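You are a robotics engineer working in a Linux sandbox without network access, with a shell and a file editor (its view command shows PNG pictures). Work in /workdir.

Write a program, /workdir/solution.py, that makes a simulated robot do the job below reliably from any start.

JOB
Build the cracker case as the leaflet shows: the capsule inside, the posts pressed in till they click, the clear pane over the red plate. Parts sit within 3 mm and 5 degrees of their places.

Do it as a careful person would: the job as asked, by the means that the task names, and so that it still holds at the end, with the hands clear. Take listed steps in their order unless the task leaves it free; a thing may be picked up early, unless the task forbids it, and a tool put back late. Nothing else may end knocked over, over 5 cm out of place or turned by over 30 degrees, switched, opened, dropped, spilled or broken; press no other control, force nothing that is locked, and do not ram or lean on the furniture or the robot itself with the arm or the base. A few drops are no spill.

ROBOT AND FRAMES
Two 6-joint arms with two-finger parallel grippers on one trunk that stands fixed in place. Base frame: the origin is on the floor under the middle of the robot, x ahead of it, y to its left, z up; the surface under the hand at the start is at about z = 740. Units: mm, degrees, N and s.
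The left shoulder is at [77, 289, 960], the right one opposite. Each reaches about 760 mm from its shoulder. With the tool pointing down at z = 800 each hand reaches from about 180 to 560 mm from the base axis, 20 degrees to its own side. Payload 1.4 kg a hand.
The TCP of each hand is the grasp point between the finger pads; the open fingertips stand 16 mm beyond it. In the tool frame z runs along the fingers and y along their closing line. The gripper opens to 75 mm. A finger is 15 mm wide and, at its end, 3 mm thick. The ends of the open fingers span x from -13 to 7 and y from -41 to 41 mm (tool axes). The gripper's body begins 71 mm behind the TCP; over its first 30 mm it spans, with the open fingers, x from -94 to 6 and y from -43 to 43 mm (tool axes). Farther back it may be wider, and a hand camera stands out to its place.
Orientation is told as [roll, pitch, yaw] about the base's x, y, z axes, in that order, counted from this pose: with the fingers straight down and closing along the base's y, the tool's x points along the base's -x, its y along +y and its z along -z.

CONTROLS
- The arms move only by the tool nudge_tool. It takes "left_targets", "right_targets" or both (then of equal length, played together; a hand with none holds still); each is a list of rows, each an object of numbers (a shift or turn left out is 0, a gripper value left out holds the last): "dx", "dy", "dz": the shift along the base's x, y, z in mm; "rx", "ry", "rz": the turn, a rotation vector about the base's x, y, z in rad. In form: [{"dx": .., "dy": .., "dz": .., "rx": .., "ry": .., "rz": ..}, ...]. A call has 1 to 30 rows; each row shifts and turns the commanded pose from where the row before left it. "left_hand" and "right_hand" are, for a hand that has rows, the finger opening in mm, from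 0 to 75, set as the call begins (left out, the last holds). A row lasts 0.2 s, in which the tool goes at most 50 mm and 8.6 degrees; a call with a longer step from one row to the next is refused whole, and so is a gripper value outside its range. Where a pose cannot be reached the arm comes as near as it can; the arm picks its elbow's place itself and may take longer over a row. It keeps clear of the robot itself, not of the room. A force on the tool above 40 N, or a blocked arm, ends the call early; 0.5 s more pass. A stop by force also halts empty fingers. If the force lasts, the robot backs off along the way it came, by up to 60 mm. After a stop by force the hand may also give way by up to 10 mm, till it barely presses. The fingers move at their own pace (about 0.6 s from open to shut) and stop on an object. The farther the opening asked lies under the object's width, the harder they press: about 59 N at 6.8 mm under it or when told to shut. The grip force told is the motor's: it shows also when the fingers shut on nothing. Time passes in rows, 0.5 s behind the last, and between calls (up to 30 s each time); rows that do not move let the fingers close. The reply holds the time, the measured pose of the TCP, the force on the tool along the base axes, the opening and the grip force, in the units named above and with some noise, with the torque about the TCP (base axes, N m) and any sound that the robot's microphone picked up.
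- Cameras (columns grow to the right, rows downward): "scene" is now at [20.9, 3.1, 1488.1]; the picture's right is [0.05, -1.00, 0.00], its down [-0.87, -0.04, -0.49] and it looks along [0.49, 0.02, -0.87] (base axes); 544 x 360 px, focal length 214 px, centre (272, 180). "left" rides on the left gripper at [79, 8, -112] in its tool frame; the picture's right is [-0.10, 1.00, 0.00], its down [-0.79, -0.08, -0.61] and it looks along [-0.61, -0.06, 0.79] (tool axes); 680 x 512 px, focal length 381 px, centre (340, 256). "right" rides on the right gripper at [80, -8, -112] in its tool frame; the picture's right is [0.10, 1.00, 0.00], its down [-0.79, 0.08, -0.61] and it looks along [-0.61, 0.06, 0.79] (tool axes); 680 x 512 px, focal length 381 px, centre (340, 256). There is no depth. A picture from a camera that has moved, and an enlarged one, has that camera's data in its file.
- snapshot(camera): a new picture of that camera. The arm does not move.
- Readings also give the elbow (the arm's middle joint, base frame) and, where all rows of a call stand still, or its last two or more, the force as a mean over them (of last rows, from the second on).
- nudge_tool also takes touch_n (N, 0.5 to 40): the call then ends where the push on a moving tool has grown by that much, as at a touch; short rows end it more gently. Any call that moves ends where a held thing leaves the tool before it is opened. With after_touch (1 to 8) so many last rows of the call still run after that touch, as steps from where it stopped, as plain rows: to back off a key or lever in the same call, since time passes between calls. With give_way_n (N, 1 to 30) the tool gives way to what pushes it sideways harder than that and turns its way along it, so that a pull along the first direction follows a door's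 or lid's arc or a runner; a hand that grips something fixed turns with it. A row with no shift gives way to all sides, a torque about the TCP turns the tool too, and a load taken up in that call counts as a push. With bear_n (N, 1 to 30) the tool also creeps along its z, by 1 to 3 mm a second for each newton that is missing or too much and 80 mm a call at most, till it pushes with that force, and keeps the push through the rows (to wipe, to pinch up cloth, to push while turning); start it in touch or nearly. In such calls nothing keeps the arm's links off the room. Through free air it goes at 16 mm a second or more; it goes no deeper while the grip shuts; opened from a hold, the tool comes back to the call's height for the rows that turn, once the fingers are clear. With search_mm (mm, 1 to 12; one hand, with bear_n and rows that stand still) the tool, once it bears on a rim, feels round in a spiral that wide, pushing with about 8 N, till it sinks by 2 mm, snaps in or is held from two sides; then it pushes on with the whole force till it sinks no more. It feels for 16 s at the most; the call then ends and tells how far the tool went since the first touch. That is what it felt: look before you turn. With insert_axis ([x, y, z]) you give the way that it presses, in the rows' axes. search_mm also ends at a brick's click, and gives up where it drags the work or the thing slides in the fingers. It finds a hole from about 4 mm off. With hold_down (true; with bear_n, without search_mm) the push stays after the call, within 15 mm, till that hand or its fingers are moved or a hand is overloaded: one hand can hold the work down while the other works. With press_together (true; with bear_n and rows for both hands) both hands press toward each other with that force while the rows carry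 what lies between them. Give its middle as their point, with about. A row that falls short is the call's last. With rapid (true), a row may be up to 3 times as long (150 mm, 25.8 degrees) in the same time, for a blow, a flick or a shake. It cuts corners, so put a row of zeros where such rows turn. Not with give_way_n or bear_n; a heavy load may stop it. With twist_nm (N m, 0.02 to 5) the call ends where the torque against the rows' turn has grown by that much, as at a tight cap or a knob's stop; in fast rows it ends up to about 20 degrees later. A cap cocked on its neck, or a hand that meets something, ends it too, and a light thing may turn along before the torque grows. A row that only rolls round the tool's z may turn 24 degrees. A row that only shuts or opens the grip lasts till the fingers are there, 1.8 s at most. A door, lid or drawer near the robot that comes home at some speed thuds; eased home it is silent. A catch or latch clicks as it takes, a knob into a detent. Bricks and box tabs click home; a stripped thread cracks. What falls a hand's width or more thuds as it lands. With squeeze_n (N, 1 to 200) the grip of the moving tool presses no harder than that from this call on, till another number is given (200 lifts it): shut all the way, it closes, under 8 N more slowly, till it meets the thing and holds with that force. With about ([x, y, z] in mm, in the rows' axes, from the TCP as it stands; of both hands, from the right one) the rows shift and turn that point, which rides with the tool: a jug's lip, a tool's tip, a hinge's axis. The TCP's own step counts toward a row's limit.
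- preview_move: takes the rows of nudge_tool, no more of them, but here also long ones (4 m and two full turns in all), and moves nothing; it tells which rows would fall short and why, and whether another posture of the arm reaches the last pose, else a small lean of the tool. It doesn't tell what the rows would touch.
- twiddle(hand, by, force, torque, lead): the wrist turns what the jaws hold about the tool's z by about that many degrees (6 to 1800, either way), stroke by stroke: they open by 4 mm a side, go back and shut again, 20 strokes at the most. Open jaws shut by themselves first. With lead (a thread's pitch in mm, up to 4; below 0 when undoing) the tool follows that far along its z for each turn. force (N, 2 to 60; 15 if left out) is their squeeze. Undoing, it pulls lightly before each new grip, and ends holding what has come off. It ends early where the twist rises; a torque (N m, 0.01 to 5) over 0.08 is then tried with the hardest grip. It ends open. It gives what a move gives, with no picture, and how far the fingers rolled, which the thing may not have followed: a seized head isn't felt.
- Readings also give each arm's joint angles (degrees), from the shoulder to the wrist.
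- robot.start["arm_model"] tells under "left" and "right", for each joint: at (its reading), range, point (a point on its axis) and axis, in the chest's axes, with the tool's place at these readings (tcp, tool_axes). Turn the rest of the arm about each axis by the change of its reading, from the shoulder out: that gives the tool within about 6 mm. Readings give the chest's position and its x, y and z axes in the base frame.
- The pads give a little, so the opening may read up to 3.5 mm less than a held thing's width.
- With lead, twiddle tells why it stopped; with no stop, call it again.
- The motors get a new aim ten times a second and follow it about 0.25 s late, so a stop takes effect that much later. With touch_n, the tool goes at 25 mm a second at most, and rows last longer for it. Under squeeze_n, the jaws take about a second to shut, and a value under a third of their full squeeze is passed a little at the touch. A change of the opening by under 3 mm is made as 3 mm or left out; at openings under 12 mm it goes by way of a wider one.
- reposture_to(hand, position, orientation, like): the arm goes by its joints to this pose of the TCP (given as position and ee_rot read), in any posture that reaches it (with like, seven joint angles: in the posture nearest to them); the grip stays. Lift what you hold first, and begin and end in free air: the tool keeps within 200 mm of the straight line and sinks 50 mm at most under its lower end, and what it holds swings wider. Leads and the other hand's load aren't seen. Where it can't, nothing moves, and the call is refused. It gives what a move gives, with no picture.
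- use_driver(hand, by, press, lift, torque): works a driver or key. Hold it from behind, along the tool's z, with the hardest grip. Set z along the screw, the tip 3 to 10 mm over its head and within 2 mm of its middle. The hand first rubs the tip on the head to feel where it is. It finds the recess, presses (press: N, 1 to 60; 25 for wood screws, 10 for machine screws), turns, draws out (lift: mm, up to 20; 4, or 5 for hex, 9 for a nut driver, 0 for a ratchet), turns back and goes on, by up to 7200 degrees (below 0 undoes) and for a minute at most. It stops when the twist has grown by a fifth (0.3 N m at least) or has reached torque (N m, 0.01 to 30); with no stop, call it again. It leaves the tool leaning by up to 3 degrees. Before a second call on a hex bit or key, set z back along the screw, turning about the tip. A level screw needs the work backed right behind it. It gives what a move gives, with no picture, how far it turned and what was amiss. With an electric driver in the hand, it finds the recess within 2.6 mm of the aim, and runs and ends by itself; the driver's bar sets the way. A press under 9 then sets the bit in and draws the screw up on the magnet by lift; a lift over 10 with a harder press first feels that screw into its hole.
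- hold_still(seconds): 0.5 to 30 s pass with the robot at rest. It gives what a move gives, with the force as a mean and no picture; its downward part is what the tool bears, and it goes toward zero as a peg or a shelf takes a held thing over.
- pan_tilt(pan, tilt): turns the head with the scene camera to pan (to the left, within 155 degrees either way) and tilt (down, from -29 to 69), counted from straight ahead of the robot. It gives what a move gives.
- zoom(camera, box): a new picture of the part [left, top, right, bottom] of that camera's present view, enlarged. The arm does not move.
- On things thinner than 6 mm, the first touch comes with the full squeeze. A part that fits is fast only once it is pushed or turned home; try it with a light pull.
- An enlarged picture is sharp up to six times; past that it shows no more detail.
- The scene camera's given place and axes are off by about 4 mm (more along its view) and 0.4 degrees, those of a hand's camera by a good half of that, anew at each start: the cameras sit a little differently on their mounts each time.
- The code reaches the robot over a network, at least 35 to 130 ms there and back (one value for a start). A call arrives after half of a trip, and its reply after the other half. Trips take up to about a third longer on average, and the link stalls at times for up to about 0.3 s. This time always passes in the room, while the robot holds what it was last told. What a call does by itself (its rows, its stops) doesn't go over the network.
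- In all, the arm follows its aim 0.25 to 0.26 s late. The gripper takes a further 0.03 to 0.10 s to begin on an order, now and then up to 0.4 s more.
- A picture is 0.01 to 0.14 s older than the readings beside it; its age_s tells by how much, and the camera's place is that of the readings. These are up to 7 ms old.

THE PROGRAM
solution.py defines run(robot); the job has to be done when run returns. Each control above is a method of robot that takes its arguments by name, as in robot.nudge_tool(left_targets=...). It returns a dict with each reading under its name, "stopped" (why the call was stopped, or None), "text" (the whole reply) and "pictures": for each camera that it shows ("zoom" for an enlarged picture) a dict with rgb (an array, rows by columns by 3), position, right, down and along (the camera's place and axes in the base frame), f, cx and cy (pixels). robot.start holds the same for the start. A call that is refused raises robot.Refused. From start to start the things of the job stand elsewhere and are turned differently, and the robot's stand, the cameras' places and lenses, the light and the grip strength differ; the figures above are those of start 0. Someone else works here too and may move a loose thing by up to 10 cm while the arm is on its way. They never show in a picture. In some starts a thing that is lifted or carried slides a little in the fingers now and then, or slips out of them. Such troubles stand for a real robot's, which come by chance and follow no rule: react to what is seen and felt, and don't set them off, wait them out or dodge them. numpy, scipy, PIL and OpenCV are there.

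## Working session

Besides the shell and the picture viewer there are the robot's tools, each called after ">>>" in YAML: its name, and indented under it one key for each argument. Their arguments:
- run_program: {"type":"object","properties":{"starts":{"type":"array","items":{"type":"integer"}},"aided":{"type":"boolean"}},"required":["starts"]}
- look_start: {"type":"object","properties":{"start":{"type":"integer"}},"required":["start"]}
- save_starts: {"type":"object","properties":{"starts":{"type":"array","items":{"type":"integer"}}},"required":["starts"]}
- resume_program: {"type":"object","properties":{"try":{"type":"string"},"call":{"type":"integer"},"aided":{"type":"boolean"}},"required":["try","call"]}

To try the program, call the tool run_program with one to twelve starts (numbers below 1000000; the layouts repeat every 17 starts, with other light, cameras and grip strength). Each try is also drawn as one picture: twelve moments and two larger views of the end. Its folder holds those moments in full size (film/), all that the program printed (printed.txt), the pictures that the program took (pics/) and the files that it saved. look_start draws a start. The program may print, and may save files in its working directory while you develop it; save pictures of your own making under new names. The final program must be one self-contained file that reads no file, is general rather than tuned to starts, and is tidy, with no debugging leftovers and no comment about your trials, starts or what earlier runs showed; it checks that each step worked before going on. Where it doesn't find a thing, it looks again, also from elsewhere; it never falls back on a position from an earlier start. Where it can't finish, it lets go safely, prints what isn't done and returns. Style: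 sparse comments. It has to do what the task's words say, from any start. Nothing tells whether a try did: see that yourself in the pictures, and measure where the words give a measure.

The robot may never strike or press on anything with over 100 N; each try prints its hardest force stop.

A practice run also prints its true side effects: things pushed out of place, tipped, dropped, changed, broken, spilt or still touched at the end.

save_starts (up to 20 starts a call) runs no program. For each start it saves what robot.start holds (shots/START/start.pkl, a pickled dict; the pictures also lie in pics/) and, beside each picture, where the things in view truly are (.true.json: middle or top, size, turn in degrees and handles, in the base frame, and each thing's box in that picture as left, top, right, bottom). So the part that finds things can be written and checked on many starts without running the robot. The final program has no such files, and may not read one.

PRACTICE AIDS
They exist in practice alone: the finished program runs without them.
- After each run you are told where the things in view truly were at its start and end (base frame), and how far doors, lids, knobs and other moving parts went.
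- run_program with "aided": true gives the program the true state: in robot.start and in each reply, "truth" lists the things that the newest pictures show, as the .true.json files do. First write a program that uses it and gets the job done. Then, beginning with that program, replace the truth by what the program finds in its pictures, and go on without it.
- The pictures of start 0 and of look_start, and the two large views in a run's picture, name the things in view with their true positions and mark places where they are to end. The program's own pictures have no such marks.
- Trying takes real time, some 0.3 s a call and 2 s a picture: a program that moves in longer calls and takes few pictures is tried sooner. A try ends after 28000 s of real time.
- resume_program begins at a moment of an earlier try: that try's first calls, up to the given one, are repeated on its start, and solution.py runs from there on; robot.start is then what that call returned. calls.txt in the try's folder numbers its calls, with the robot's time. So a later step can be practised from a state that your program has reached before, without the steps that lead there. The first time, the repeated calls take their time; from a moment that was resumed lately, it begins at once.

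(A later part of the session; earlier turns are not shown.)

```bash
cd /workdir && cat src/c_arm.py src/e_plan.py
```

```text
# ---------------------------------------------------------------- the arms

# Joints: swing, shoulder, elbow, wrist pitch, wrist roll, spin.
RANGE = np.array([(-120, 120), (-60, 116), (22, 172), (-87, 87), (-86, 86), (-117, 117)], float)
STRAIGHT = 13.76  # the elbow's angle at which the arm is longest
AXES = (2, 1, 1, 1, 0, 2)
TOOL = DOWN @ shift(44, 0, 166.3)
STIFFNESS = np.array([1.4, 1.4, 1.4, 0.175, 0.175, 0.175])  # N m a degree
FRICTION = np.array([0.2, 0.6, 0.4, 0.3, 0.25, 0.3])  # degrees of lag
ROW_KEYS = ('dx', 'dy', 'dz', 'rx', 'ry', 'rz')


def links(side, q):
    """The frames after each of the six joints, and the tool's."""
    q = np.moveaxis(np.asarray(q, float), -1, 0)
    steps = (shift(60, 300 * side, 960) @ turn('z', q[0]), shift(20) @ turn('y', q[1]),
             shift(z=264) @ turn('y', q[2] - 90), shift(245, 0, 60) @ turn('y', q[3] - 90),
             shift(z=-74) @ turn('x', q[4]), turn('z', q[5]), TOOL)
    return list(itertools.accumulate(steps, np.matmul))


def joints(side, T):
    """Joint angles for tool poses; out of reach, the elbow's falls below its range."""
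    W = T @ inv(TOOL)
    x, y, z = W[..., 0, 3] - 60, W[..., 1, 3] - 300 * side, W[..., 2, 3] - 960
    swing = np.arctan2(y, x)
    c, s = np.cos(swing)[..., None], np.sin(swing)[..., None]
    out, across = c * W[..., 0, :3] + s * W[..., 1, :3], c * W[..., 1, :3] - s * W[..., 0, :3]
    pitch = np.arctan2(out[..., 2], W[..., 2, 2])
    r, z = np.hypot(x, y) - 20 + 74 * np.sin(pitch), z + 74 * np.cos(pitch)
    upper, fore = 264.0, np.hypot(245, 60)
    cosine = (r * r + z * z - upper ** 2 - fore ** 2) / (2 * upper * fore)
    wanted = np.arccos(np.clip(cosine, -1, 1)) - np.maximum(cosine - 1, 0)
    bend, kink = np.maximum(wanted, np.radians(RANGE[2, 0] - STRAIGHT)), np.radians(STRAIGHT)
    shoulder = np.arctan2(r, z) - np.arctan2(fore * np.sin(bend), upper + fore * np.cos(bend))
    return np.degrees(np.stack([swing, shoulder, wanted + kink, pitch + np.pi - shoulder - bend - kink,
                                -np.arcsin(np.clip(across[..., 2], -1, 1)),
                                np.arctan2(across[..., 0], across[..., 1])], -1))


def leeway(q):
    return np.minimum(q - RANGE[:, 0], RANGE[:, 1] - q).min(-1)


def moments(frames, point, force):
    """The torque about each joint (N m) of a force (N) at a point."""
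    return np.array([F[:3, a] @ np.cross(point - F[:3, 3], force) for F, a in zip(frames, AXES)]) / 1000


def posture(side, q):
    """The tool's motion for a degree of each joint, in its own axes, and the joints' load by the arm's weight."""
    frames = links(side, q)
    tool = frames[6]
    J = np.array([np.r_[np.radians(np.cross(F[:3, a], tool[:3, 3] - F[:3, 3])) @ tool[:3, :3], F[:3, a] @ tool[:3, :3]]
                  for F, a in zip(frames, AXES)]).T
    load = sum(moments(frames, point, (0, 0, -weight)) * (np.arange(6) < carriers) for point, weight, carriers in
               ((frames[2][:3, 3], 12, 2), (frames[3][:3, 3], 10, 3), (apply(tool, (-35, 0, -100)), 9, 6)))
    return J, load


def camera_pose(picture):
    T = shift(*picture['position'])
    T[:3, :3] = Rotation.from_matrix(np.array([picture[k] for k in ('right', 'down', 'along')]).T).as_matrix()
    return T


class Calibration:
    """How far the tool truly is from its reading: a Gaussian process over the joints' errors."""

    OFFSET = np.array([1.2, 1.2, 1.2, 1.5, 1.2, 1.2])
    SAG = np.array([0, 0.15, 0.25, 0.8, 0.8, 0.8])
    DRIFT = 0.3
    PLAY = np.array([0.15, 0.05, 0.05, 0.1, 0.1, 0.1])
    FIXED = np.array([1.5, 1.5, 2.0, 0.3, 0.3, 0.3])
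    NOISE = np.array([0.4, 0.4, 0.4, 0.1, 0.1, 0.1])

    def __init__(self, side):
        self.side, self.samples, self.errors, self.noises = side, [], [], []

    def kernel(self, A, B):
        (qa, Ja, la), (qb, Jb, lb) = (map(np.array, zip(*samples)) for samples in (A, B))
        near = np.exp(-0.5 * ((qa[:, None] - qb) ** 2).sum(-1) / 30 ** 2)[..., None]
        shared = self.OFFSET ** 2 + self.SAG ** 2 * la[:, None] * lb + self.DRIFT ** 2 * near
        K = np.einsum('aij,abj,bkj->aibk', Ja, shared, Jb) + np.diag(self.FIXED ** 2)[None, :, None]
        return K.reshape(6 * len(A), 6 * len(B))

    def jitter(self, J):
        return J * self.PLAY ** 2 @ J.T + np.diag(self.NOISE ** 2)

    def add(self, q, error, cov):
        J, load = posture(self.side, q)
        self.samples = self.samples[-59:] + [(q, J, load)]
        self.errors = self.errors[-59:] + [error]
        self.noises = self.noises[-59:] + [cov + self.jitter(J)]
        self.inverse = np.linalg.inv(self.kernel(self.samples, self.samples) + block_diag(*self.noises))

    def predict(self, q):
        sample = [(q, *posture(self.side, q))]
        error, cov = np.zeros(6), self.kernel(sample, sample) + self.jitter(sample[0][1])
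        if self.samples:
            k = self.kernel(sample, self.samples)
            gain = k @ self.inverse
            error, cov = gain @ np.concatenate(self.errors), cov - gain @ k.T
        return error, cov


class Arm:
    """One arm: its reading, the pose that it was told (aim), and where its hand truly is."""

    def __init__(self, name, robot):
        self.name, self.side, self.robot = name, 1 if name == 'left' else -1, robot
        self.calibration = Calibration(self.side)
        self.hand, self.held = Node(np.eye(4), name=name + ' hand'), None
        self.jaws = Node(np.eye(4), (0, 1.3, 0, 0.35, 0, 0.35), self.hand, name=name + ' jaws')
        self.anchor, self.rest = np.zeros(6), np.zeros(6)
        self.bias, self.snapped = np.zeros(6), False
        self.take(robot.start)
        self.aim, self.opening = self.read.copy(), self.width
        self.camera = Node(inv(self.read) @ camera_pose(robot.start['pictures'][name]), 0, self.hand)

    def take(self, reply):
        read = shift(*reply[self.name + '_position'])
        read[:3, :3] = Rotation.from_euler('xyz', reply[self.name + '_ee_rot'], degrees=True).as_matrix()
        self.reply, self.width = reply, float(reply[self.name + '_gripper_width'])
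        self.force = np.array(reply[self.name + '_force'], float)
        self.hand.shape = hand_shape(round(self.width / 2) * 2, self.side)
        self.place(read @ DOWN)

    def place(self, read):
        self.read, self.q = read, joints(self.side, read)
        self.hand.T = read @ self.error(self.q)
        self.hand.cov = 2 * self.calibration.predict(self.q)[1]

    def error(self, q):
        near = np.exp(-0.5 * ((q - self.anchor) ** 2).sum() / 20 ** 2)
        return exp6(self.calibration.predict(q)[0] + near * self.rest)

    def learn(self):
        """Takes the hand's pose, as a fit has left it, for the truth."""
        error = log6(inv(self.read) @ self.hand.T)
        self.calibration.add(self.q, error, self.hand.cov)
        self.anchor, self.rest = self.q, error - self.calibration.predict(self.q)[0]

    def reading_for(self, pose):
        """The joint readings at which the hand truly has this pose."""
        q = joints(self.side, pose)
        for _ in range(3):
            q = joints(self.side, pose @ inv(self.error(np.clip(q, *RANGE.T))))
        return q

    @property
    def load(self):
        """The held part's pose in the hand."""
        return self.jaws.T @ self.held.T

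    @property
    def limbs(self):
        frames = links(self.side, joints(self.side, self.hand.pose))
        return [self.hand, Node(frames[1], shape=UPPER_ARM), Node(frames[2], shape=FOREARM)]

    @property
    def told(self):
        return joints(self.side, self.aim)

    @property
    def lag(self):
        return np.abs(self.told - self.q - self.bias).max()

    def play(self, qs, opening=None, **options):
        """Tells the arm these joint angles, a row each."""
        if opening is not None:
            self.opening = options[self.name + '_hand'] = float(round(np.clip(opening, 0, 75), 1))
        poses = links(self.side, np.clip(qs, *RANGE.T))[6]
        rows, aim = [], self.aim
        for goal in poses:
            distance, angle = apart(aim, goal)
            for pose in between(aim, goal, int(max(distance / 45, angle / 8)) + 1):
                step = np.round(pose[:3, 3] - aim[:3, 3], 1)
                spin = np.round(Rotation.from_matrix(pose[:3, :3] @ aim[:3, :3].T).as_rotvec(), 3)
                aim = aim.copy()
                aim[:3, 3] += step
                aim[:3, :3] = Rotation.from_rotvec(spin).as_matrix() @ aim[:3, :3]
                rows.append((dict(zip(ROW_KEYS, map(float, np.r_[step, spin]))), aim))
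        for k in range(0, len(rows), 30):
            batch, aims = zip(*rows[k:k + 30])
            self.take(self.robot.nudge_tool(**{self.name + '_targets': list(batch)}, **options))
            self.aim = aims[-1]
            self.snapped |= 'snap' in self.reply['text']
            reason = self.reply['stopped']
            if reason:
                self.resync()
                raise Stopped('the %s arm was stopped: %s' % (self.name, reason))

    def resync(self):
        """Makes the aim known again after the robot has changed it by itself."""
        self.aim = self.read.copy()
        try:
            self.take(self.robot.reposture_to(hand=self.name, position=list(self.reply[self.name + '_position']),
                                              orientation=list(self.reply[self.name + '_ee_rot']),
                                              like=list(self.reply[self.name + '_joint angles'])))
        except self.robot.Refused:
            pass

    def sweep(self, path, pace=5.0, **options):
        """Follows a path of joint angles from the present aim, easing in and out."""
        path = np.vstack([self.told, path])
        length = np.r_[0, np.cumsum(np.abs(np.diff(path, axis=0) * (1, 1, 1, 0.8, 0.8, 0.7)).max(1) + 1e-6)]
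        count = int(length[-1] / pace * 1.3) + 3
        t = np.arange(1, count + 1) / count
        s = length[-1] * (t - np.sin(2 * np.pi * t) / (4 * np.pi))
        self.play(np.array([np.interp(s, length, column) for column in path.T]).T, **options)
        if self.lag > 1.8:
            say('RESYNC', self.name, self.told - self.q, self.bias)
            self.resync()

    def grip(self, opening, rows=4, **options):
        self.play([self.told] * rows, opening, **options)

    def lead(self, motion):
        """How far the aim has to lie beyond the joints for them to make this motion against their friction."""
        share = np.clip(np.abs(motion) / 0.3 - 0.25, 0, 1)
        now = np.clip(self.told - self.q - self.bias, -FRICTION, FRICTION)
        return self.bias + share * FRICTION * np.sign(motion) + (1 - share) * now

    def note_lag(self, motion, weight):
        """Learns the joints' sag from a move through free air."""
        if self.lag > 4.5:
            say('HELD UP', self.name, self.told - self.q, self.bias, self.force)
            self.resync()
            raise Stopped('the %s arm is held up' % self.name)
        self.bias += weight * (np.abs(motion) > 0.5) * np.clip(self.told - self.q - self.lead(motion), -0.8, 0.8)

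    def push(self, q, point, force, torque=(0, 0, 0)):
        """The lead of the aim that makes the hand bear on a point with a force (N) and a torque (N m)."""
        frames = links(self.side, q)
        return (moments(frames, point, force) + [F[:3, a] @ torque for F, a in zip(frames, AXES)]) / STIFFNESS

    def path_to(self, pose, step):
        goal = links(self.side, self.reading_for(pose))[6]
        distance, angle = apart(self.read, goal)
        return joints(self.side, between(self.read, goal, int(max(distance, angle * 4) / step) + 2))

    def line(self, pose, step=6.0, free=True, **options):
        """Moves the hand straight to a pose, in rows of that many mm."""
        path, start = self.path_to(pose, step), self.q
        self.play(path + self.lead(path[-1] - start), **options)
        if free:
            self.note_lag(path[-1] - start, 0.5)

    def settle(self, pose, near=2.5, tries=3):
        """Corrects the aim till the hand is that near a pose."""
        for _ in range(tries):
            distance, angle = apart(self.hand.pose, pose)
            if distance < near and angle < near * 0.6:
                break
            self.line(pose)

    def approach(self, pose):
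        """Backs off and comes down to a pose, each joint always from the same side, so that friction and play repeat."""
        goal = self.reading_for(pose)
        down = goal - joints(self.side, raised(links(self.side, goal)[6], 10))
        way = np.where(down > -0.2, 1, -1)
        back = goal - down - way * np.maximum(1.0 - down * way, 0)
        count = int(np.abs(back - self.q).max() / 2) + 2
        start = np.linspace(self.told, back + self.bias - FRICTION * way, count + 1)[1:]
        path = goal - down * np.array([1, 0.6, 0.25, 0, 0])[:, None] + self.lead(way)
        self.play(np.vstack([start, path]))
        self.note_lag(way, 0.7)


# ---------------------------------------------------------------- planning

BODY = [(shift(-20, 0, 846), (180, 400, 47)), (shift(-120, 0, 1200), (100, 80, 330)), (shift(-30, 0, 1480), (90, 70, 100))]
TABLE_TOP = shift(500, 0, TABLE - 200), (2000, 2000, 200)


@functools.cache
def hand_balls(opening, side):
    """Balls (x, y, z, radius) that fill a gripper, in its tool frame."""
    balls = [(x, s * (opening / 2 + r), z, r) for s in (-1, 1) for z, r, back, count in
             ((14.5, 1.5, -8, 3), (5, 2.5, -17, 4), (-5, 3.3, -26, 4), (-14, 4, -33, 5), (-28, 9, -43, 4), (-44, 14, -54, 3))
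             for x in np.linspace(back, 7 - r, count)]
    balls += [(x, y, -70, 21) for x in (-74, -43, -12) for y in (-32, 0, 32)]
    balls += [(-44, 0, -110, 36), (-44, 0, -166, 42), (20, 8 * side, -123, 12), (50, 8 * side, -123, 12), (86, 8 * side, -121, 21)]
    return np.array(balls, float)


@functools.cache
def outline(shape):
    """Balls without size along the edges of a shape's bounds."""
    points = []
    for low, high in shape.bounds:
        corners = np.array(list(itertools.product(*zip(low, high))))
        for a, b in itertools.combinations(corners, 2):
            if (a != b).sum() == 1:
                points += list(np.linspace(a, b, int(np.abs(a - b).max() / 16) + 2))
    points = np.array(points)
    points = points[np.unique(np.round(points / 6), axis=0, return_index=True)[1]]
    return np.c_[points, np.zeros(len(points))]


def carried(T, balls):
    points = apply(T, balls[:, :3])
    return np.concatenate([points, np.broadcast_to(balls[:, 3:], points.shape[:-1] + (1,))], -1)


def arm_balls(side, q, opening, load=()):
    """Balls that fill an arm; load lists (pose in the hand, shape) of what it holds."""
    frames = links(side, q)
    upper = np.array([(0, 0, z, 48) for z in (130, 200, 264)], float)
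    fore = np.array([(x, 0, 60, 46) for x in (10, 70, 130, 190, 245)], float)
    return np.concatenate([carried(frames[1], upper), carried(frames[2], fore), carried(frames[6], hand_balls(opening, side))]
                          + [carried(frames[6] @ T, outline(shape)) for T, shape in load], -2)


class Obstacles:
    """Boxes, given as (pose, half sizes), and balls."""

    def __init__(self, boxes, balls=()):
        self.boxes = [(inv(T).astype(np.float32), np.float32(half)) for T, half in boxes]
        self.balls = np.array([b for b in balls if b[3] > 8 or b[3] < 2], np.float32).reshape(-1, 4)

    def clearance(self, balls, enough=40.0):
        """The least gap of each set of balls (..., n, 4)."""
        points, radii = balls[..., :3].reshape(-1, 3).astype(np.float32), balls[..., 3].ravel()
        gap = np.full(len(points), enough)
        for T, half in self.boxes:
            centre, extent = -T[:3, 3] @ T[:3, :3], half @ np.abs(T[:3, :3]) + enough
            near = np.flatnonzero(points[:, 2] - radii < centre[2] + extent[2])
            near = near[(np.abs(points[near, :2] - centre[:2]) < extent[:2] + radii[near, None]).all(1)]
            d = np.abs(points[near] @ T[:3, :3].T + T[:3, 3]) - half
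            d = np.linalg.norm(np.maximum(d, 0), axis=1) + np.minimum(d.max(1), 0)
            gap[near] = np.minimum(gap[near], d - radii[near])
        if len(self.balls):
            low, high = self.balls[:, :3].min(0) - 150, self.balls[:, :3].max(0) + 150
            near = np.flatnonzero(((points > low) & (points < high)).all(1))
            d = (cdist(points[near], self.balls[:, :3]) - self.balls[:, 3]).min(1, initial=1e3) - radii[near]
            gap[near] = np.minimum(gap[near], d - 25)
        return gap.reshape(balls.shape[:-1]).min(-1)


def boxes_of(body, pose=None):
    pose = body.pose if pose is None else pose
    return [(pose @ shift(*(low + high) / 2), (high - low) / 2) for low, high in body.shape.bounds]


def strain(q):
    """Grows toward the joints' limits, and is infinite at them. A stretched elbow's room counts in mm of reach."""
    room = np.minimum(q - RANGE[:, 0], RANGE[:, 1] - q)
    room[..., 2] = np.minimum(room[..., 2], (q[..., 2] - STRAIGHT) ** 2 / 51 - 5)
    least = room.min(-1)
    return np.where(least > 1, 3 * np.exp(-np.maximum(room, 0) / 9).sum(-1) + 4 * np.maximum(4 - least, 0), np.inf)


def crowding(gap):
    return np.where(gap > 0, 3 * np.exp(-np.maximum(gap, 0) / 7) + 4 * np.maximum(2 - gap, 0), np.inf)


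def find_route(start, goal, clearance):
    """Joint angles to pass on the way from start to goal, with as much room as can be had."""
    rng = np.random.default_rng(1)
    ends = clearance(np.array([start, goal]))

    def judge(vias):
        path = np.concatenate([np.broadcast_to(start, (len(vias), 1, 6)), vias, np.broadcast_to(goal, (len(vias), 1, 6))], 1)
        steps = np.diff(path, axis=1)
        q = (path[:, :-1, None] + steps[:, :, None] * np.linspace(0, 1, count)[:, None]).reshape(len(vias), -1, 6)
        to_ends = np.abs(q[:, :, None] - (start, goal)).max(-1)
        wanted = np.minimum((np.minimum(ends, 28) + 1.2 * to_ends).min(-1), 28)
        gap = clearance(q)
        short = np.maximum(wanted - gap, 0)
        safe = (gap > np.minimum(0.6 * wanted, wanted - 2)).all(1)
        return np.linalg.norm(steps, axis=2).sum(1) + (short ** 2).mean(1) * 6 + short.max(1) * 6 + 300 * ~safe, short.max(1), safe

    count = int(np.abs(goal - start).max() / 8) + 6
    best = np.linspace(start, goal, 5)[None, 1:-1]
    cost, short, safe = (a[0] for a in judge(best))
    for attempt, spread in enumerate((0, 14, 10, 7, 5, 3, 2) * 4):
        if short < 3 or (safe and attempt and attempt % 7 == 0):
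            break
        if spread:
            tries = best + rng.normal(size=(24, 3, 6)) * spread * (rng.random((24, 3, 1)) < 0.6) * rng.random((24, 1, 1))
        else:
            shares = np.sort(rng.random((48, 3, 1)), 1)
            shares[:24, 0], shares[12:36, 2] = 0, 1
            back, fold = rng.random((48, 1, 1)) * 45 * rng.uniform(0.5, 1, (48, 3, 1)), rng.uniform(-0.4, 1.1, (48, 1, 1))
            tries = start + shares * (goal - start) + back * (np.array([0, -1, 0, 1, 0, 0]) + fold * (0, 0, 1, -1, 0, 0))
            tries += rng.normal(size=tries.shape) * attempt * 0.7
        tries = np.clip(tries, RANGE[:, 0] + 2, RANGE[:, 1] - 2)
        costs, shorts, safes = judge(tries)
        k = costs.argmin()
        if costs[k] < cost:
            best, cost, short, safe = tries[k:k + 1], costs[k], shorts[k], safes[k]
    if not safe:
        raise Failed('there is no free way for the arm')
    return np.vstack([best[0], goal])


class Kind:
    """How a kind of part is taken and put in.

    grasps are tool poses in the part's frame, each with its cost; turns are the yaws that leave the
    part the same; lift frees it from where it stands; entry is the height over its place at which it is
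    lined up; play is how loosely it sits there.
    """

    def __init__(self, grasps, costs, turns, width, opening, lift, entry, play):
        self.grasps, self.costs, self.turns = grasps, costs, turn('z', np.array(turns, float))
        self.width, self.opening, self.lift, self.entry, self.play = width, opening, lift, entry, play


def kinds():
    quarters = range(0, 360, 90)
    yaw, tilt = grid(range(0, 360, 20), range(0, 60, 10))
    capsule = Kind(shift(z=29) @ pointing(yaw, tilt), (tilt / 35) ** 2, range(0, 360, 20), 41, 66, 36, 17,
                   (0.8, 0.8, 0.8, 0.5, 0.5, 0.1))
    yaw, tilt = grid(quarters, range(-4, 50, 8))
    post = Kind(shift(z=POST_HEIGHT - 12) @ pointing(yaw, tilt), ((tilt - 12) / 20) ** 2, quarters, 20, 44, 44, TENON + 10,
                (0.4, 0.4, 0.3, 0.3, 0.3, 1))
    yaw, tilt, x = grid((0, 180), range(-24, 60, 8), (0, -14, -28))
    pane = Kind(turn('z', yaw) @ shift(x, 0, PANE - 13) @ pointing(0, tilt), (tilt / 30) ** 2 + (x / 25) ** 2,
                (0, 180), 3, 24, 42, POST_HEIGHT + 10, (0.6, 0.3, 0.8, 0.2, 0.2, 0.2))
    yaw, tilt, x, y = grid(quarters, range(0, 50, 10), (0, -20), (-68, 68))
    frame = Kind(turn('z', yaw) @ shift(x, y, 23) @ pointing(0, tilt), (tilt / 30) ** 2 + (x / 25) ** 2, quarters, 36, 62, 36, 20,
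                 (1.5, 1.5, 0.8, 0.5, 0.5, 1))
    yaw, tilt = grid(range(0, 360, 15), range(0, 64, 8))
    lid = Kind(shift(z=32) @ pointing(yaw, tilt), (tilt / 35) ** 2, quarters, 26, 54, 38, 16, (1.2, 1.2, 0.8, 0.5, 0.5, 1))
    return {CAPSULE: capsule, POST: post, BLUE_PANE: pane, CLEAR_PANE: pane, FRAME: frame, LID: lid}


KINDS = kinds()
CAPSULE_PLACE = shift()
POST_PLACES = [flat(0, 0, 0, yaw) @ shift(SOCKET, SOCKET) for yaw in range(0, 360, 90)]
PANE_PLACES = [flat(0, 0, 0, yaw) @ shift(0, -SOCKET) for yaw in range(0, 360, 90)]
FRAME_PLACE = shift(z=POST_HEIGHT - SKIRT)
LID_PLACE = raised(FRAME_PLACE, 20 - PLUG)


def taking_costs(side, kind, pose):
    """The strain of each grasp on a part at this pose (..., 4, 4)."""
    tool = pose[..., None, :, :] @ kind.grasps
    return kind.costs + 0.5 * (strain(joints(side, tool)) + strain(joints(side, raised(tool, kind.lift))))


def putting_costs(side, kind, place, grasps):
    """The strain of each turn and grasp for a place (..., 4, 4)."""
    tool = (place[..., None, :, :] @ kind.turns)[..., None, :, :] @ grasps
    return 0.5 * strain(joints(side, tool)) + strain(joints(side, raised(tool, kind.entry + 12)))


def ring_grasps():
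    yaw, tilt = grid(range(0, 360, 15), range(0, 32, 8))
    return shift(z=2 + 5 * np.sin(np.radians(tilt))) @ pointing(yaw, tilt) @ shift(-2, 0, -16), (tilt / 14) ** 2


def slides(shape, start, goals, obstacles):
    """The least gap that a shape keeps while it slides from start to each goal, beyond its first moves."""
    balls = outline(shape)
    balls = balls[balls[:, 2] == balls[:, 2].min()] + (0, 0, 1, 0)
    step = inv(start) @ goals
    yaws = np.degrees(np.arctan2(step[:, 1, 0], step[:, 0, 0]))
    gaps = [obstacles.clearance(carried(start @ flat(step[:, 0, 3] * t, step[:, 1, 3] * t, 0, yaws * t), balls))
            for t in np.linspace(0, 1, 7)]
    return np.min(gaps[1:], 0), gaps[-1], gaps[0]


def tall(boxes):
    return Obstacles([(T, (*half[:2], half[2] + 60)) for T, half in boxes])


def rack_place(rack, panes, boxes, edge):
    """Where the pane holder is best drawn to, a little nearer, so that an arm reaches all its panes."""
    pull, yaw = grid(np.linspace(-38, 38, 9), np.linspace(-20, 20, 9))
    goals = rack.pose @ flat(0, pull, 0, yaw)
    cost = 1.2 * (np.abs(pull) + np.abs(yaw) > 0) + np.abs(pull) / 60 + np.abs(yaw) / 20
    for pane in panes:
        best = np.min([taking_costs(side, KINDS[pane.shape], goals @ pane.T).min(-1) for side in (1, -1)], 0)
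        cost += np.minimum(best, 30) + np.clip(best - 1.5, 0, 30)
    on_way, _, now = slides(rack.shape, rack.pose, goals, tall(boxes))
    return goals[np.argmin(cost + 100 * ((on_way < np.minimum(now, 8)) | (goals[:, 0, 3] < edge + 110)))]


def work_place(plinth, jobs, boxes, edge):
    """Where the plinth is best slid to. jobs lists (kind, poses of its parts, places on the plinth)."""
    start = plinth.pose
    x, y, yaw = grid(np.arange(edge + 85, 600, 14), start[1, 3] + np.arange(-196, 197, 14), range(-45, 46, 9))
    goals = np.concatenate([start[None], flat(x, y, start[2, 3], yaw_of(start) + yaw)])
    cost = np.r_[0, 1.5 + np.hypot(x - start[0, 3], y - start[1, 3]) / 150 + np.abs(yaw) / 60]
    keep = (apply(goals, square(78, 0, 1))[..., 0].min(1) > edge) | (cost == 0)
    keep &= tall(boxes).clearance(carried(goals, np.array([(0, 0, 0, 90.0)]))) > 0
    keep[0] = True
    goals, cost = goals[keep], cost[keep]
    on_way, there, now = slides(plinth.shape, start, goals, tall(boxes))
    keep = ((on_way > np.minimum(now - 1, 7)) & (there > 7)) | (cost == 0)
    goals, cost = goals[keep], (cost + crowding(np.maximum(there, 0) + 4))[keep]
    grasps, tilts = ring_grasps()
    slide = np.min([(tilts + strain(joints(side, raised(start @ grasps, 30))) + strain(joints(side, goals[:, None] @ grasps))).min(1)
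                    for side in (1, -1)], 0)
    cost[1:] += 0.5 * slide[1:]
    for kind, poses, places in jobs:
        pairs = np.full((len(goals), len(poses), len(places)), 30.0)
        for side in (1, -1):
            taking = np.array([taking_costs(side, kind, pose) for pose in poses])
            use = np.argsort(taking.min(0))[:60]
            use = use[np.isfinite(taking.min(0)[use])]
            for k, place in enumerate(places if len(use) else ()):
                putting = putting_costs(side, kind, goals @ place, kind.grasps[use]).min(1)
                pairs[:, :, k] = np.minimum(pairs[:, :, k], (putting[:, None] + taking[:, use]).min(-1))
        pairs += np.maximum(pairs - 3, 0)
        cost += np.min([pairs[:, range(len(poses)), order].sum(1) for order in itertools.permutations(range(len(places)))], 0)
    return goals[cost.argmin()]
```

```bash
cd /workdir && cat src/d_find.py src/f_bench.py
```

```text
# ---------------------------------------------------------------- finding things on the table

class Chart:
    """A view of the whole table, as maps of its paints on level planes."""

    CELL = 3.0
    X, Y = np.arange(60, 960, CELL), np.arange(-640, 680, CELL)

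    def __init__(self, view):
        self.view, self.maps = view, {}
        middle = view.project(spots(range(320, 660, 8), range(-300, 300, 8), TABLE))
        column, row = middle[view.inside(middle)].astype(int).T
        self.shades = view.shades - np.median(view.shades[row, column], axis=0)

    def level(self, image, z):
        pixels = self.view.project(spots(self.X, self.Y, z)).reshape(len(self.X), len(self.Y), 2)
        return cv2.remap(image, pixels.astype(np.float32), None, cv2.INTER_LINEAR)

    def map(self, paint, z):
        if (paint, z) not in self.maps:
            off = (((self.shades - COLOURS[paint]) / SPREADS[paint]) ** 2).sum(-1)
            self.maps[paint, z] = self.level((1 / (1 + off ** 2)).astype(np.float32), z)
        return self.maps[paint, z]

    def marks(self, base, bodies, known):
        """The bodies' marks in the frame of base; if its pose is known, only those that show from here."""
        marks = []
        for body in bodies:
            for points, paint, weight in body.shape.marks:
                share = weight / len(points)
                if known:
                    depth, shown, _ = self.view.cast(self.view.project(apply(body.pose, points)), bodies)
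                    points = points[(np.isfinite(depth) & (shown == PAINT[paint])) == (weight > 0)]
                marks.append((apply(inv(base.pose) @ body.pose, points), paint, share))
        return marks

    def search(self, base, bodies, known):
        """Up to four poses of base in which the marks of the bodies that go with it match, each with its score."""
        marks = self.marks(base, bodies, known)
        full = sum(weight * len(points) for points, _, weight in marks if weight > 0) + 1e-6
        pad, z = 45, base.at[2]
        X, Y = self.X[pad:-pad], self.Y[pad:-pad]
        away = known * (np.hypot(X[:, None] - base.at[0], Y - base.at[1]) > 200)
        peaks = []
        for yaw in yaw_of(base.pose) + np.arange(0, 360, 5):
            score = np.zeros((len(X), len(Y)), np.float32)
            for points, paint, weight in marks:
                for x, y, height in apply(turn('z', yaw), points):
                    i, j = (pad + int(np.clip(round(v / self.CELL), -pad, pad)) for v in (x, y))
                    score += np.float32(weight / full) * self.map(paint, round(z + height))[i:i + len(X), j:j + len(Y)]
            score = cv2.blur(score, (2, 2)) - 9 * away - known * abs(wrap(yaw - yaw_of(base.pose))) / 900
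            for _ in range(2):
                i, j = np.unravel_index(score.argmax(), score.shape)
                peaks.append((float(score[i, j]), flat(X[i] - self.CELL / 2, Y[j] - self.CELL / 2, z, yaw)))
                score[max(i - 8, 0):i + 9, max(j - 8, 0):j + 9] = -9
        best = []
        for score, pose in sorted(peaks, key=lambda peak: -peak[0]):
            if all(score > rival - 0.25 and not np.less(apart(pose, other), (25, 40)).all() for rival, other in best):
                best.append((score, pose))
        return best[:4]

    def front_edge(self):
        """The x of the table's near edge."""
        middle = np.abs(self.Y + 100) < 220
        wood = np.median(self.map('wood', TABLE)[:, middle], axis=1)
        light = np.median(self.level(self.shades[..., 0].copy(), TABLE)[:, middle], axis=1)
        rows = np.flatnonzero((self.X > 150) & (self.X < 400))
        steps = [(light[i:i + 2].mean() - light[i - 2:i].mean()) * wood[i:i + 10].mean() for i in rows]
        return self.X[rows[np.argmax(steps)]]

    def papers(self):
        """Boxes (pose, half sizes) round the leaflets that stand at the back and the card that lies flat."""
        white = cv2.morphologyEx((self.map('white', TABLE) > 0.3).astype(np.uint8), cv2.MORPH_OPEN, np.ones((3, 3)))
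        white = cv2.morphologyEx(white, cv2.MORPH_CLOSE, np.ones((5, 5)))
        white = cv2.morphologyEx(white, cv2.MORPH_OPEN, np.ones((5, 5)))
        count, labels = cv2.connectedComponents(white)
        boxes = []
        for k in range(1, count):
            i, j = np.nonzero(labels == k)
            x, y = self.X[i], self.Y[j]
            if len(i) < 1200 or np.median(x) < 250:
                continue
            if np.median(x) < 620:
                boxes.append((shift((x.min() + x.max()) / 2, (y.min() + y.max()) / 2, TABLE), (np.ptp(x) / 2, np.ptp(y) / 2, 2)))
                continue
            feet = np.array([(x[j == c].min(), self.Y[c]) for c in np.unique(j)])
            before = self.map('wood', TABLE)[[i[j == c].min() - 6 for c in np.unique(j)], np.unique(j)]
            if np.mean(before > 0.4) < 0.5:
                continue
            yaw = max(range(-20, 21), key=lambda a: np.histogram(feet @ turn('z', a)[:2, 0], np.arange(300, 1100, 6))[0].max())
            along, across = (feet @ turn('z', yaw)[:2, :2]).T
            counts, bins = np.histogram(along, np.arange(300, 1100, 6))
            foot = bins[counts.argmax()]
            across = across[np.abs(along - foot) < 60]
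            pose = turn('z', yaw) @ shift(foot, (across.min() + across.max()) / 2, TABLE) @ turn('y', 8) @ shift(100)
            boxes.append((pose, (100, np.ptp(across) / 2 + 10, 280)))
        return boxes


# ---------------------------------------------------------------- looking and moving

STANDING = (0.4, 0.4, 0.1, 0.03, 0.03, 0.15)
PUSHED = (2.5, 2.5, 0.1, 0.05, 0.05, 1.2)
SLID = (1.2, 0, 1.2, 0, 1.2, 0)
FOUND = (6, 6, 0.3, 0.05, 0.05, 3.5)


class Bench:
    """The table, the things on it, and the ways to look at them and move about them."""

    def __init__(self, robot):
        self.robot = robot
        self.arms = Arm('left', robot), Arm('right', robot)
        self.lenses = {name: dict(picture) for name, picture in robot.start['pictures'].items()}
        self.head, self.edge = Node(np.eye(4)), 0.0
        self.fixtures = BODY + [(shift(500, 0, TABLE), (300, 600, 160))]
        self.plinth = Node(shift(z=TABLE + PLINTH_HEIGHT), shape=PLINTH, name='the plinth')
        self.capsule, self.frame, self.lid, self.holder, self.rack = (
            Node(shift(z=TABLE), shape=shape, name=name) for shape, name in
            ((CAPSULE, 'the capsule'), (FRAME, 'the top frame'), (LID, 'the lid'), (POST_HOLDER, 'the post holder'),
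             (PANE_HOLDER, 'the pane holder')))
        self.posts = [Node(shift(x, 0, 22), (0.3, 0.3, 0.3, 0.5, 0.5, 1.5), self.holder, POST, 'a post') for x in POST_SLOTS]
        self.panes = [Node(shift(0, y, 10), (1.5, 0.4, 0.2, 1, 0.05, 0.4), self.rack, shape, name) for y, (shape, name) in
                      zip(PANE_SLOTS, [(BLUE_PANE, 'a blue pane'), (CLEAR_PANE, 'the clear pane')] + [(BLUE_PANE, 'a blue pane')] * 2)]
        self.things, self.lost, self.mishaps = [], [], 0

    def other(self, arm):
        return self.arms[arm is self.arms[0]]

    def group(self, base):
        return [thing for thing in self.things if base in thing.chain()]

    @property
    def bases(self):
        return [thing for thing in self.things if thing.parent is None]

    @property
    def standing(self):
        return [thing for thing in self.things if thing.chain()[-1] in self.bases]

    @property
    def scene(self):
        return self.things + [limb for arm in self.arms for limb in arm.limbs]

    def whim(self, count):
        """Chance costs, so that a step that has failed is tried in another way."""
        return np.random.default_rng(self.mishaps).random(count) * min(self.mishaps, 2)

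    # -- looking

    def picture(self, arm=None, points=None, margin=12):
        """A picture from a hand's camera or the head's, enlarged on the points."""
        name, camera = (arm.name, arm.camera) if arm else ('scene', self.head)
        lens, picture = View(self.lenses[name], camera), None
        if points is not None:
            pixels = np.clip(lens.project(points), 0, lens.size)
            half = lens.size / 2 * max(((np.ptp(pixels, axis=0) + 2 * margin) / lens.size).max(), 1 / 6)
            if half[0] < 0.42 * lens.size[0]:
                middle = np.clip((pixels.min(0) + pixels.max(0)) / 2, half, lens.size - half)
                window = [int(v) for v in np.r_[middle - half, middle + half]]
                picture = self.robot.zoom(camera=name, box=window)['pictures']['zoom']
        if picture is None:
            picture = self.robot.snapshot(camera=name)['pictures'][name]
        if arm:
            arm.place(camera_pose(picture) @ inv(arm.camera.T))
        return View(picture, camera)

    def match(self, views, arms, search, slack):
        """Fits the hands and all things to the views, after the things in search are loosened by slack."""
        for base in self.bases:
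            base.loosen(STANDING)
        for thing in self.things:
            if thing.parent:
                thing.loosen((0.08, 0.05))
        for thing in search:
            if thing.parent:
                thing.loosen(np.multiply(SLID, slack), inv(thing.T))
            else:
                thing.loosen(np.multiply(PUSHED, slack))
        self.head.loosen((0.1, 0.01))
        rough = [([view], self.standing, view.camera.parent) for view in views if view.camera.parent]
        rough += [(views, self.group(thing), thing) for thing in search]
        rough += [([view for view in views if view.camera is arm.camera], [arm.held], arm.jaws) for arm in arms if arm.held]
        nodes = self.things + [arm.hand for arm in arms] + [arm.jaws for arm in arms if arm.held]
        nodes += [self.head] * any(view.camera is self.head for view in views)
        return fit(views, self.things, self.scene, nodes, rough)

    def look(self, subjects, cameras, search=()):
        """Measures the subjects with these cameras (arms, or None for the head's); keeps nothing if they don't match."""
        views = [self.picture(arm) for arm in cameras]
        arms = [arm for arm in self.arms if arm.held or arm in cameras]
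        nodes = self.things + [node for arm in self.arms for node in (arm.hand, arm.jaws)] + [self.head]

        def state():
            return [(node.T, node.cov) for node in nodes]

        def restore(saved):
            for node, (T, cov) in zip(nodes, saved):
                node.T, node.cov = T, cov

        before, outcomes = state(), []
        for slack in (1, 3.5)[:1 + bool(search)]:
            restore(before)
            match = self.match(views, arms, search, slack)
            weakest = min([match.weakest(thing) for thing in search if not thing.parent], default=1)
            shares = [min(match.share(thing), 0.2 + weakest) for thing in subjects]
            if weakest < 0.5: say('WEAK', subjects[0].name, weakest)
            outcomes.append((sum(shares) - 0.01 * slack, shares, match, state()))
            if min(shares, default=1) > 0.76:
                break
        _, shares, match, after = max(outcomes, key=lambda outcome: outcome[0])
        if min(shares, default=1) < 0.45:
            restore(before)
            raise Failed(subjects[np.argmin(shares)].name + ' is not seen where it was')
        restore(after)
        for arm in arms:
            if match.share(camera=arm.camera) > 0.4 or arm.held in subjects:
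                arm.learn()
        return match

    def corners(self, things):
        return np.vstack([apply(thing.pose, outline(thing.shape)[:, :3]) for thing in things])

    def locate(self, base, chart, known):
        """Moves a thing to where its colours and edges match the chart best, if they match well."""
        group, before, outcomes = self.group(base), base.T, []
        heights = {before[2, 3]}
        if base in self.lost:
            heights |= {TABLE, self.plinth.at[2], self.frame.at[2] + 20 if self.frame.parent else TABLE}
        for z in heights:
            base.T = raised(before, z - before[2, 3])
            for score, pose in chart.search(base, group, known) + [(0.55, before)] * (known and base not in self.lost):
                base.put(pose, FOUND)
                match = fit([chart.view], group, self.scene if known else group, [base], [([chart.view], group, base)])
                found, total = match.tally(base)
                share = (found + 1.8 * (pose is not before)) / (total + 3)
                outcomes.append((score + 2 * share, score, share, base.T))
        say('locate', base.name, np.array([o[1:3] for o in outcomes]).ravel() * 10)
        _, score, share, pose = max(outcomes, key=lambda outcome: outcome[0])
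        good = min(score, share) > 0.28 and score + share > 0.95 + 0.3 * (base in self.lost)
        base.put(pose if good else before, FOUND)
        return good

    def charts(self, missing):
        """Charts of the table: from the head at three angles, then from each hand."""
        for pan, tilt in ((0, 56), (12, 50), (-12, 62)):
            self.robot.pan_tilt(pan=pan, tilt=tilt)
            self.lenses['scene'] = self.robot.snapshot(camera='scene')['pictures']['scene']
            self.head.put(camera_pose(self.lenses['scene']), (4, 0.4))
            yield Chart(self.picture(None, box((170, 900), (-470, 470), (TABLE, TABLE + 20))))
        for arm in sorted(self.arms, key=lambda arm: -arm.side * missing[0].at[1]):
            if self.overlook(arm, missing[0].at if self.edge else np.array([450, 200 * arm.side, TABLE]), 20):
                chart = Chart(self.picture(arm))
                self.park(arm)
                yield chart

    def survey(self):
        """Finds all that stands on the table, from more than one place if need be."""
        for arm in self.arms:
            self.park(arm)
        known, first = bool(self.edge), None
        self.things = self.things or [self.plinth, self.capsule, self.frame, self.lid, self.holder, self.rack] + self.posts + self.panes
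        bases = [base for base in self.bases if any(thing.shape.marks for thing in self.group(base))]
        missing = list(bases)
        for chart in self.charts(missing):
            first = first or chart
            missing[:] = [base for base in missing if not self.locate(base, chart, known)]
            if not missing:
                break
        else:
            raise Failed(missing[0].name + ' is not found')
        self.lost = []
        if not known:
            self.edge, self.fixtures = first.front_edge(), BODY + [TABLE_TOP] + first.papers()
        bases.sort(key=lambda base: base.at[1])
        batches = [bases[k:k + 2] for k in range(0, len(bases), 2)]
        views = [self.picture(None, self.corners([t for base in batch for t in self.group(base)]), 5) for batch in batches]
        rough = [([view], self.group(base), base) for view, batch in zip(views, batches) for base in batch]
        fit(views, self.things, self.scene, self.things + [self.head], rough)
        for base in bases:
            base.loosen((0.7, 0.7, 0.2, 0.05, 0.05, 0.3))

    # -- moving

    def boxes(self, *but):
        return [b for thing in self.standing if thing not in but for b in boxes_of(thing)]

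    def balls(self, arm, q, opening=None):
        load = [(arm.load, arm.held.shape)] if arm.held else []
        return arm_balls(arm.side, q, round(arm.width if opening is None else opening), load)

    def obstacles(self, arm, *but):
        other = self.other(arm)
        return Obstacles(self.fixtures + self.boxes(*but), self.balls(other, joints(other.side, other.hand.pose)))

    def travel(self, arm, pose, opening=None):
        """Takes the hand round all obstacles to a pose."""
        obstacles = self.obstacles(arm)
        start, goal = np.clip(joints(arm.side, np.array([arm.hand.pose, pose])), *RANGE.T)
        if apart(links(arm.side, goal)[6], pose)[0] > 10:
            raise Failed('a place is out of reach')
        wide = max(arm.width, opening or 0)
        route = find_route(start, goal, lambda q: obstacles.clearance(self.balls(arm, q, wide)))
        arm.sweep([arm.reading_for(T) for T in links(arm.side, route)[6]], 5.0 if arm.held else 6.5, opening=opening)

    def park(self, arm):
        q = np.array([50 * arm.side, -8, 100, 80, 0, 0.0])
        if np.abs(arm.q - q).max() > 10:
            self.travel(arm, links(arm.side, q)[6])

    def overlook(self, arm, target, slant, square_to=(0, 0, 0), busy=()):
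        """Aims a hand's camera at a target, at about that slant from straight down; tells whether it can.

        It looks square to a direction if it can, and keeps clear of the balls busy, or else of the other arm.
        """
        other, sight = self.other(arm), np.array([-0.31, 0, 0.95])
        yaw, tilt, roll, distance = grid(range(0, 360, 15), slant - 18 + np.arange(-24, 25, 12), range(-75, 76, 25), (230, 280, 340, 420))
        tools = pointing(yaw, tilt)
        tools[:, :3, :3] = tools[:, :3, :3] @ Rotation.from_rotvec(roll[:, None] * sight, degrees=True).as_matrix()
        sights = apply(tools, [sight])[:, 0]
        tools[:, :3, 3] = target - sights * distance[:, None] - apply(tools, [arm.camera.T[:3, 3]])[:, 0]
        q = joints(arm.side, tools)
        cost = (strain(q) + 3 * (sights @ square_to) ** 2 + ((tilt + 18 - slant) / 22) ** 2 + (roll / 70) ** 2
                + np.abs(distance - 420 + 3 * slant) / 200 + np.abs(q - arm.q).max(1) / 150 + self.whim(len(q)))
        use = np.argsort(cost)[:400]
        blocker = arm_balls(other.side, joints(other.side, other.hand.pose), 0)
        room = Obstacles(self.fixtures + self.boxes(), busy if len(busy) else blocker).clearance(self.balls(arm, q[use]), 70.0)
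        lines = target - sights[use, None] * distance[use, None, None] * np.linspace(0.35, 1, 6)[:, None]
        hidden = -Obstacles([], blocker).clearance(np.concatenate([lines, 0 * lines[..., :1]], -1), 0.0)
        cost = cost[use] + crowding(room - 22) + np.minimum(hidden / 10, 4)
        k = use[cost.argmin()]
        say('overlook', cost.min(), yaw[k], tilt[k], roll[k], distance[k], room[cost.argmin()], hidden[cost.argmin()])
        if np.isfinite(cost.min()):
            self.travel(arm, tools[k])
        return np.isfinite(cost.min())

    def watch(self, worker, pose, end):
        """The cameras for a task at a pose: the worker's, and the other arm's, brought to look along the pose's y.

        That arm keeps clear of the worker's way to the pose end; if it can't, the head's camera stands in.
        """
        way = np.array([worker.hand.pose, *between(worker.hand.pose, end, 3)])
        busy = self.balls(worker, joints(worker.side, way)).reshape(-1, 4)
        arm = self.other(worker)
        return [worker, arm if self.overlook(arm, pose[:3, 3], 60, pose[:3, 0], busy) else None]

    def ways(self, part, places):
        """For each place: the cost, arm, grasp and turned place that move a part there with least strain and most room."""
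        kind, best = KINDS[part.shape], [(np.inf, None, None, None)] * len(places)
        around_part = Obstacles(self.fixtures + self.boxes(part))
        for arm in self.arms:
            def room(tool, opening):
                return crowding(around_part.clearance(arm_balls(arm.side, joints(arm.side, tool), opening)))
            taking = taking_costs(arm.side, kind, part.pose)
            use = np.flatnonzero(np.isfinite(taking))
            if not len(use):
                continue
            taking = taking[use] + self.whim(len(use)) + room(part.pose @ kind.grasps[use], kind.opening)
            for n, place in enumerate(places):
                cost = taking + putting_costs(arm.side, kind, self.plinth.pose @ place, kind.grasps[use])
                turns, grasps = np.unravel_index(np.argsort(cost, axis=None)[:60], cost.shape)
                turned, grasps, cost = place @ kind.turns[turns], kind.grasps[use][grasps], cost[turns, grasps]
                cost = cost + room(self.plinth.pose @ turned @ grasps, kind.width + 12)
                k = cost.argmin()
                if cost[k] < best[n][0]:
                    best[n] = cost[k], arm, grasps[k], turned[k]
        return best

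    def choose(self, parts, places):
        """The part to move next, with its arm, grasp and place, so that the others can follow."""
        ways = [self.ways(part, places) for part in parts]
        costs = np.minimum([[way[0] for way in row] for row in ways], 40)
        order = min(itertools.permutations(range(len(places))), key=lambda order: costs[range(len(parts)), order].sum())
        k = costs[range(len(parts)), order].argmin()
        say('choose', costs.ravel(), order, k)
        if not np.isfinite(ways[k][order[k]][0]):
            raise Failed(parts[k].name + ' is out of reach')
        return parts[k], *ways[k][order[k]][1:]
```

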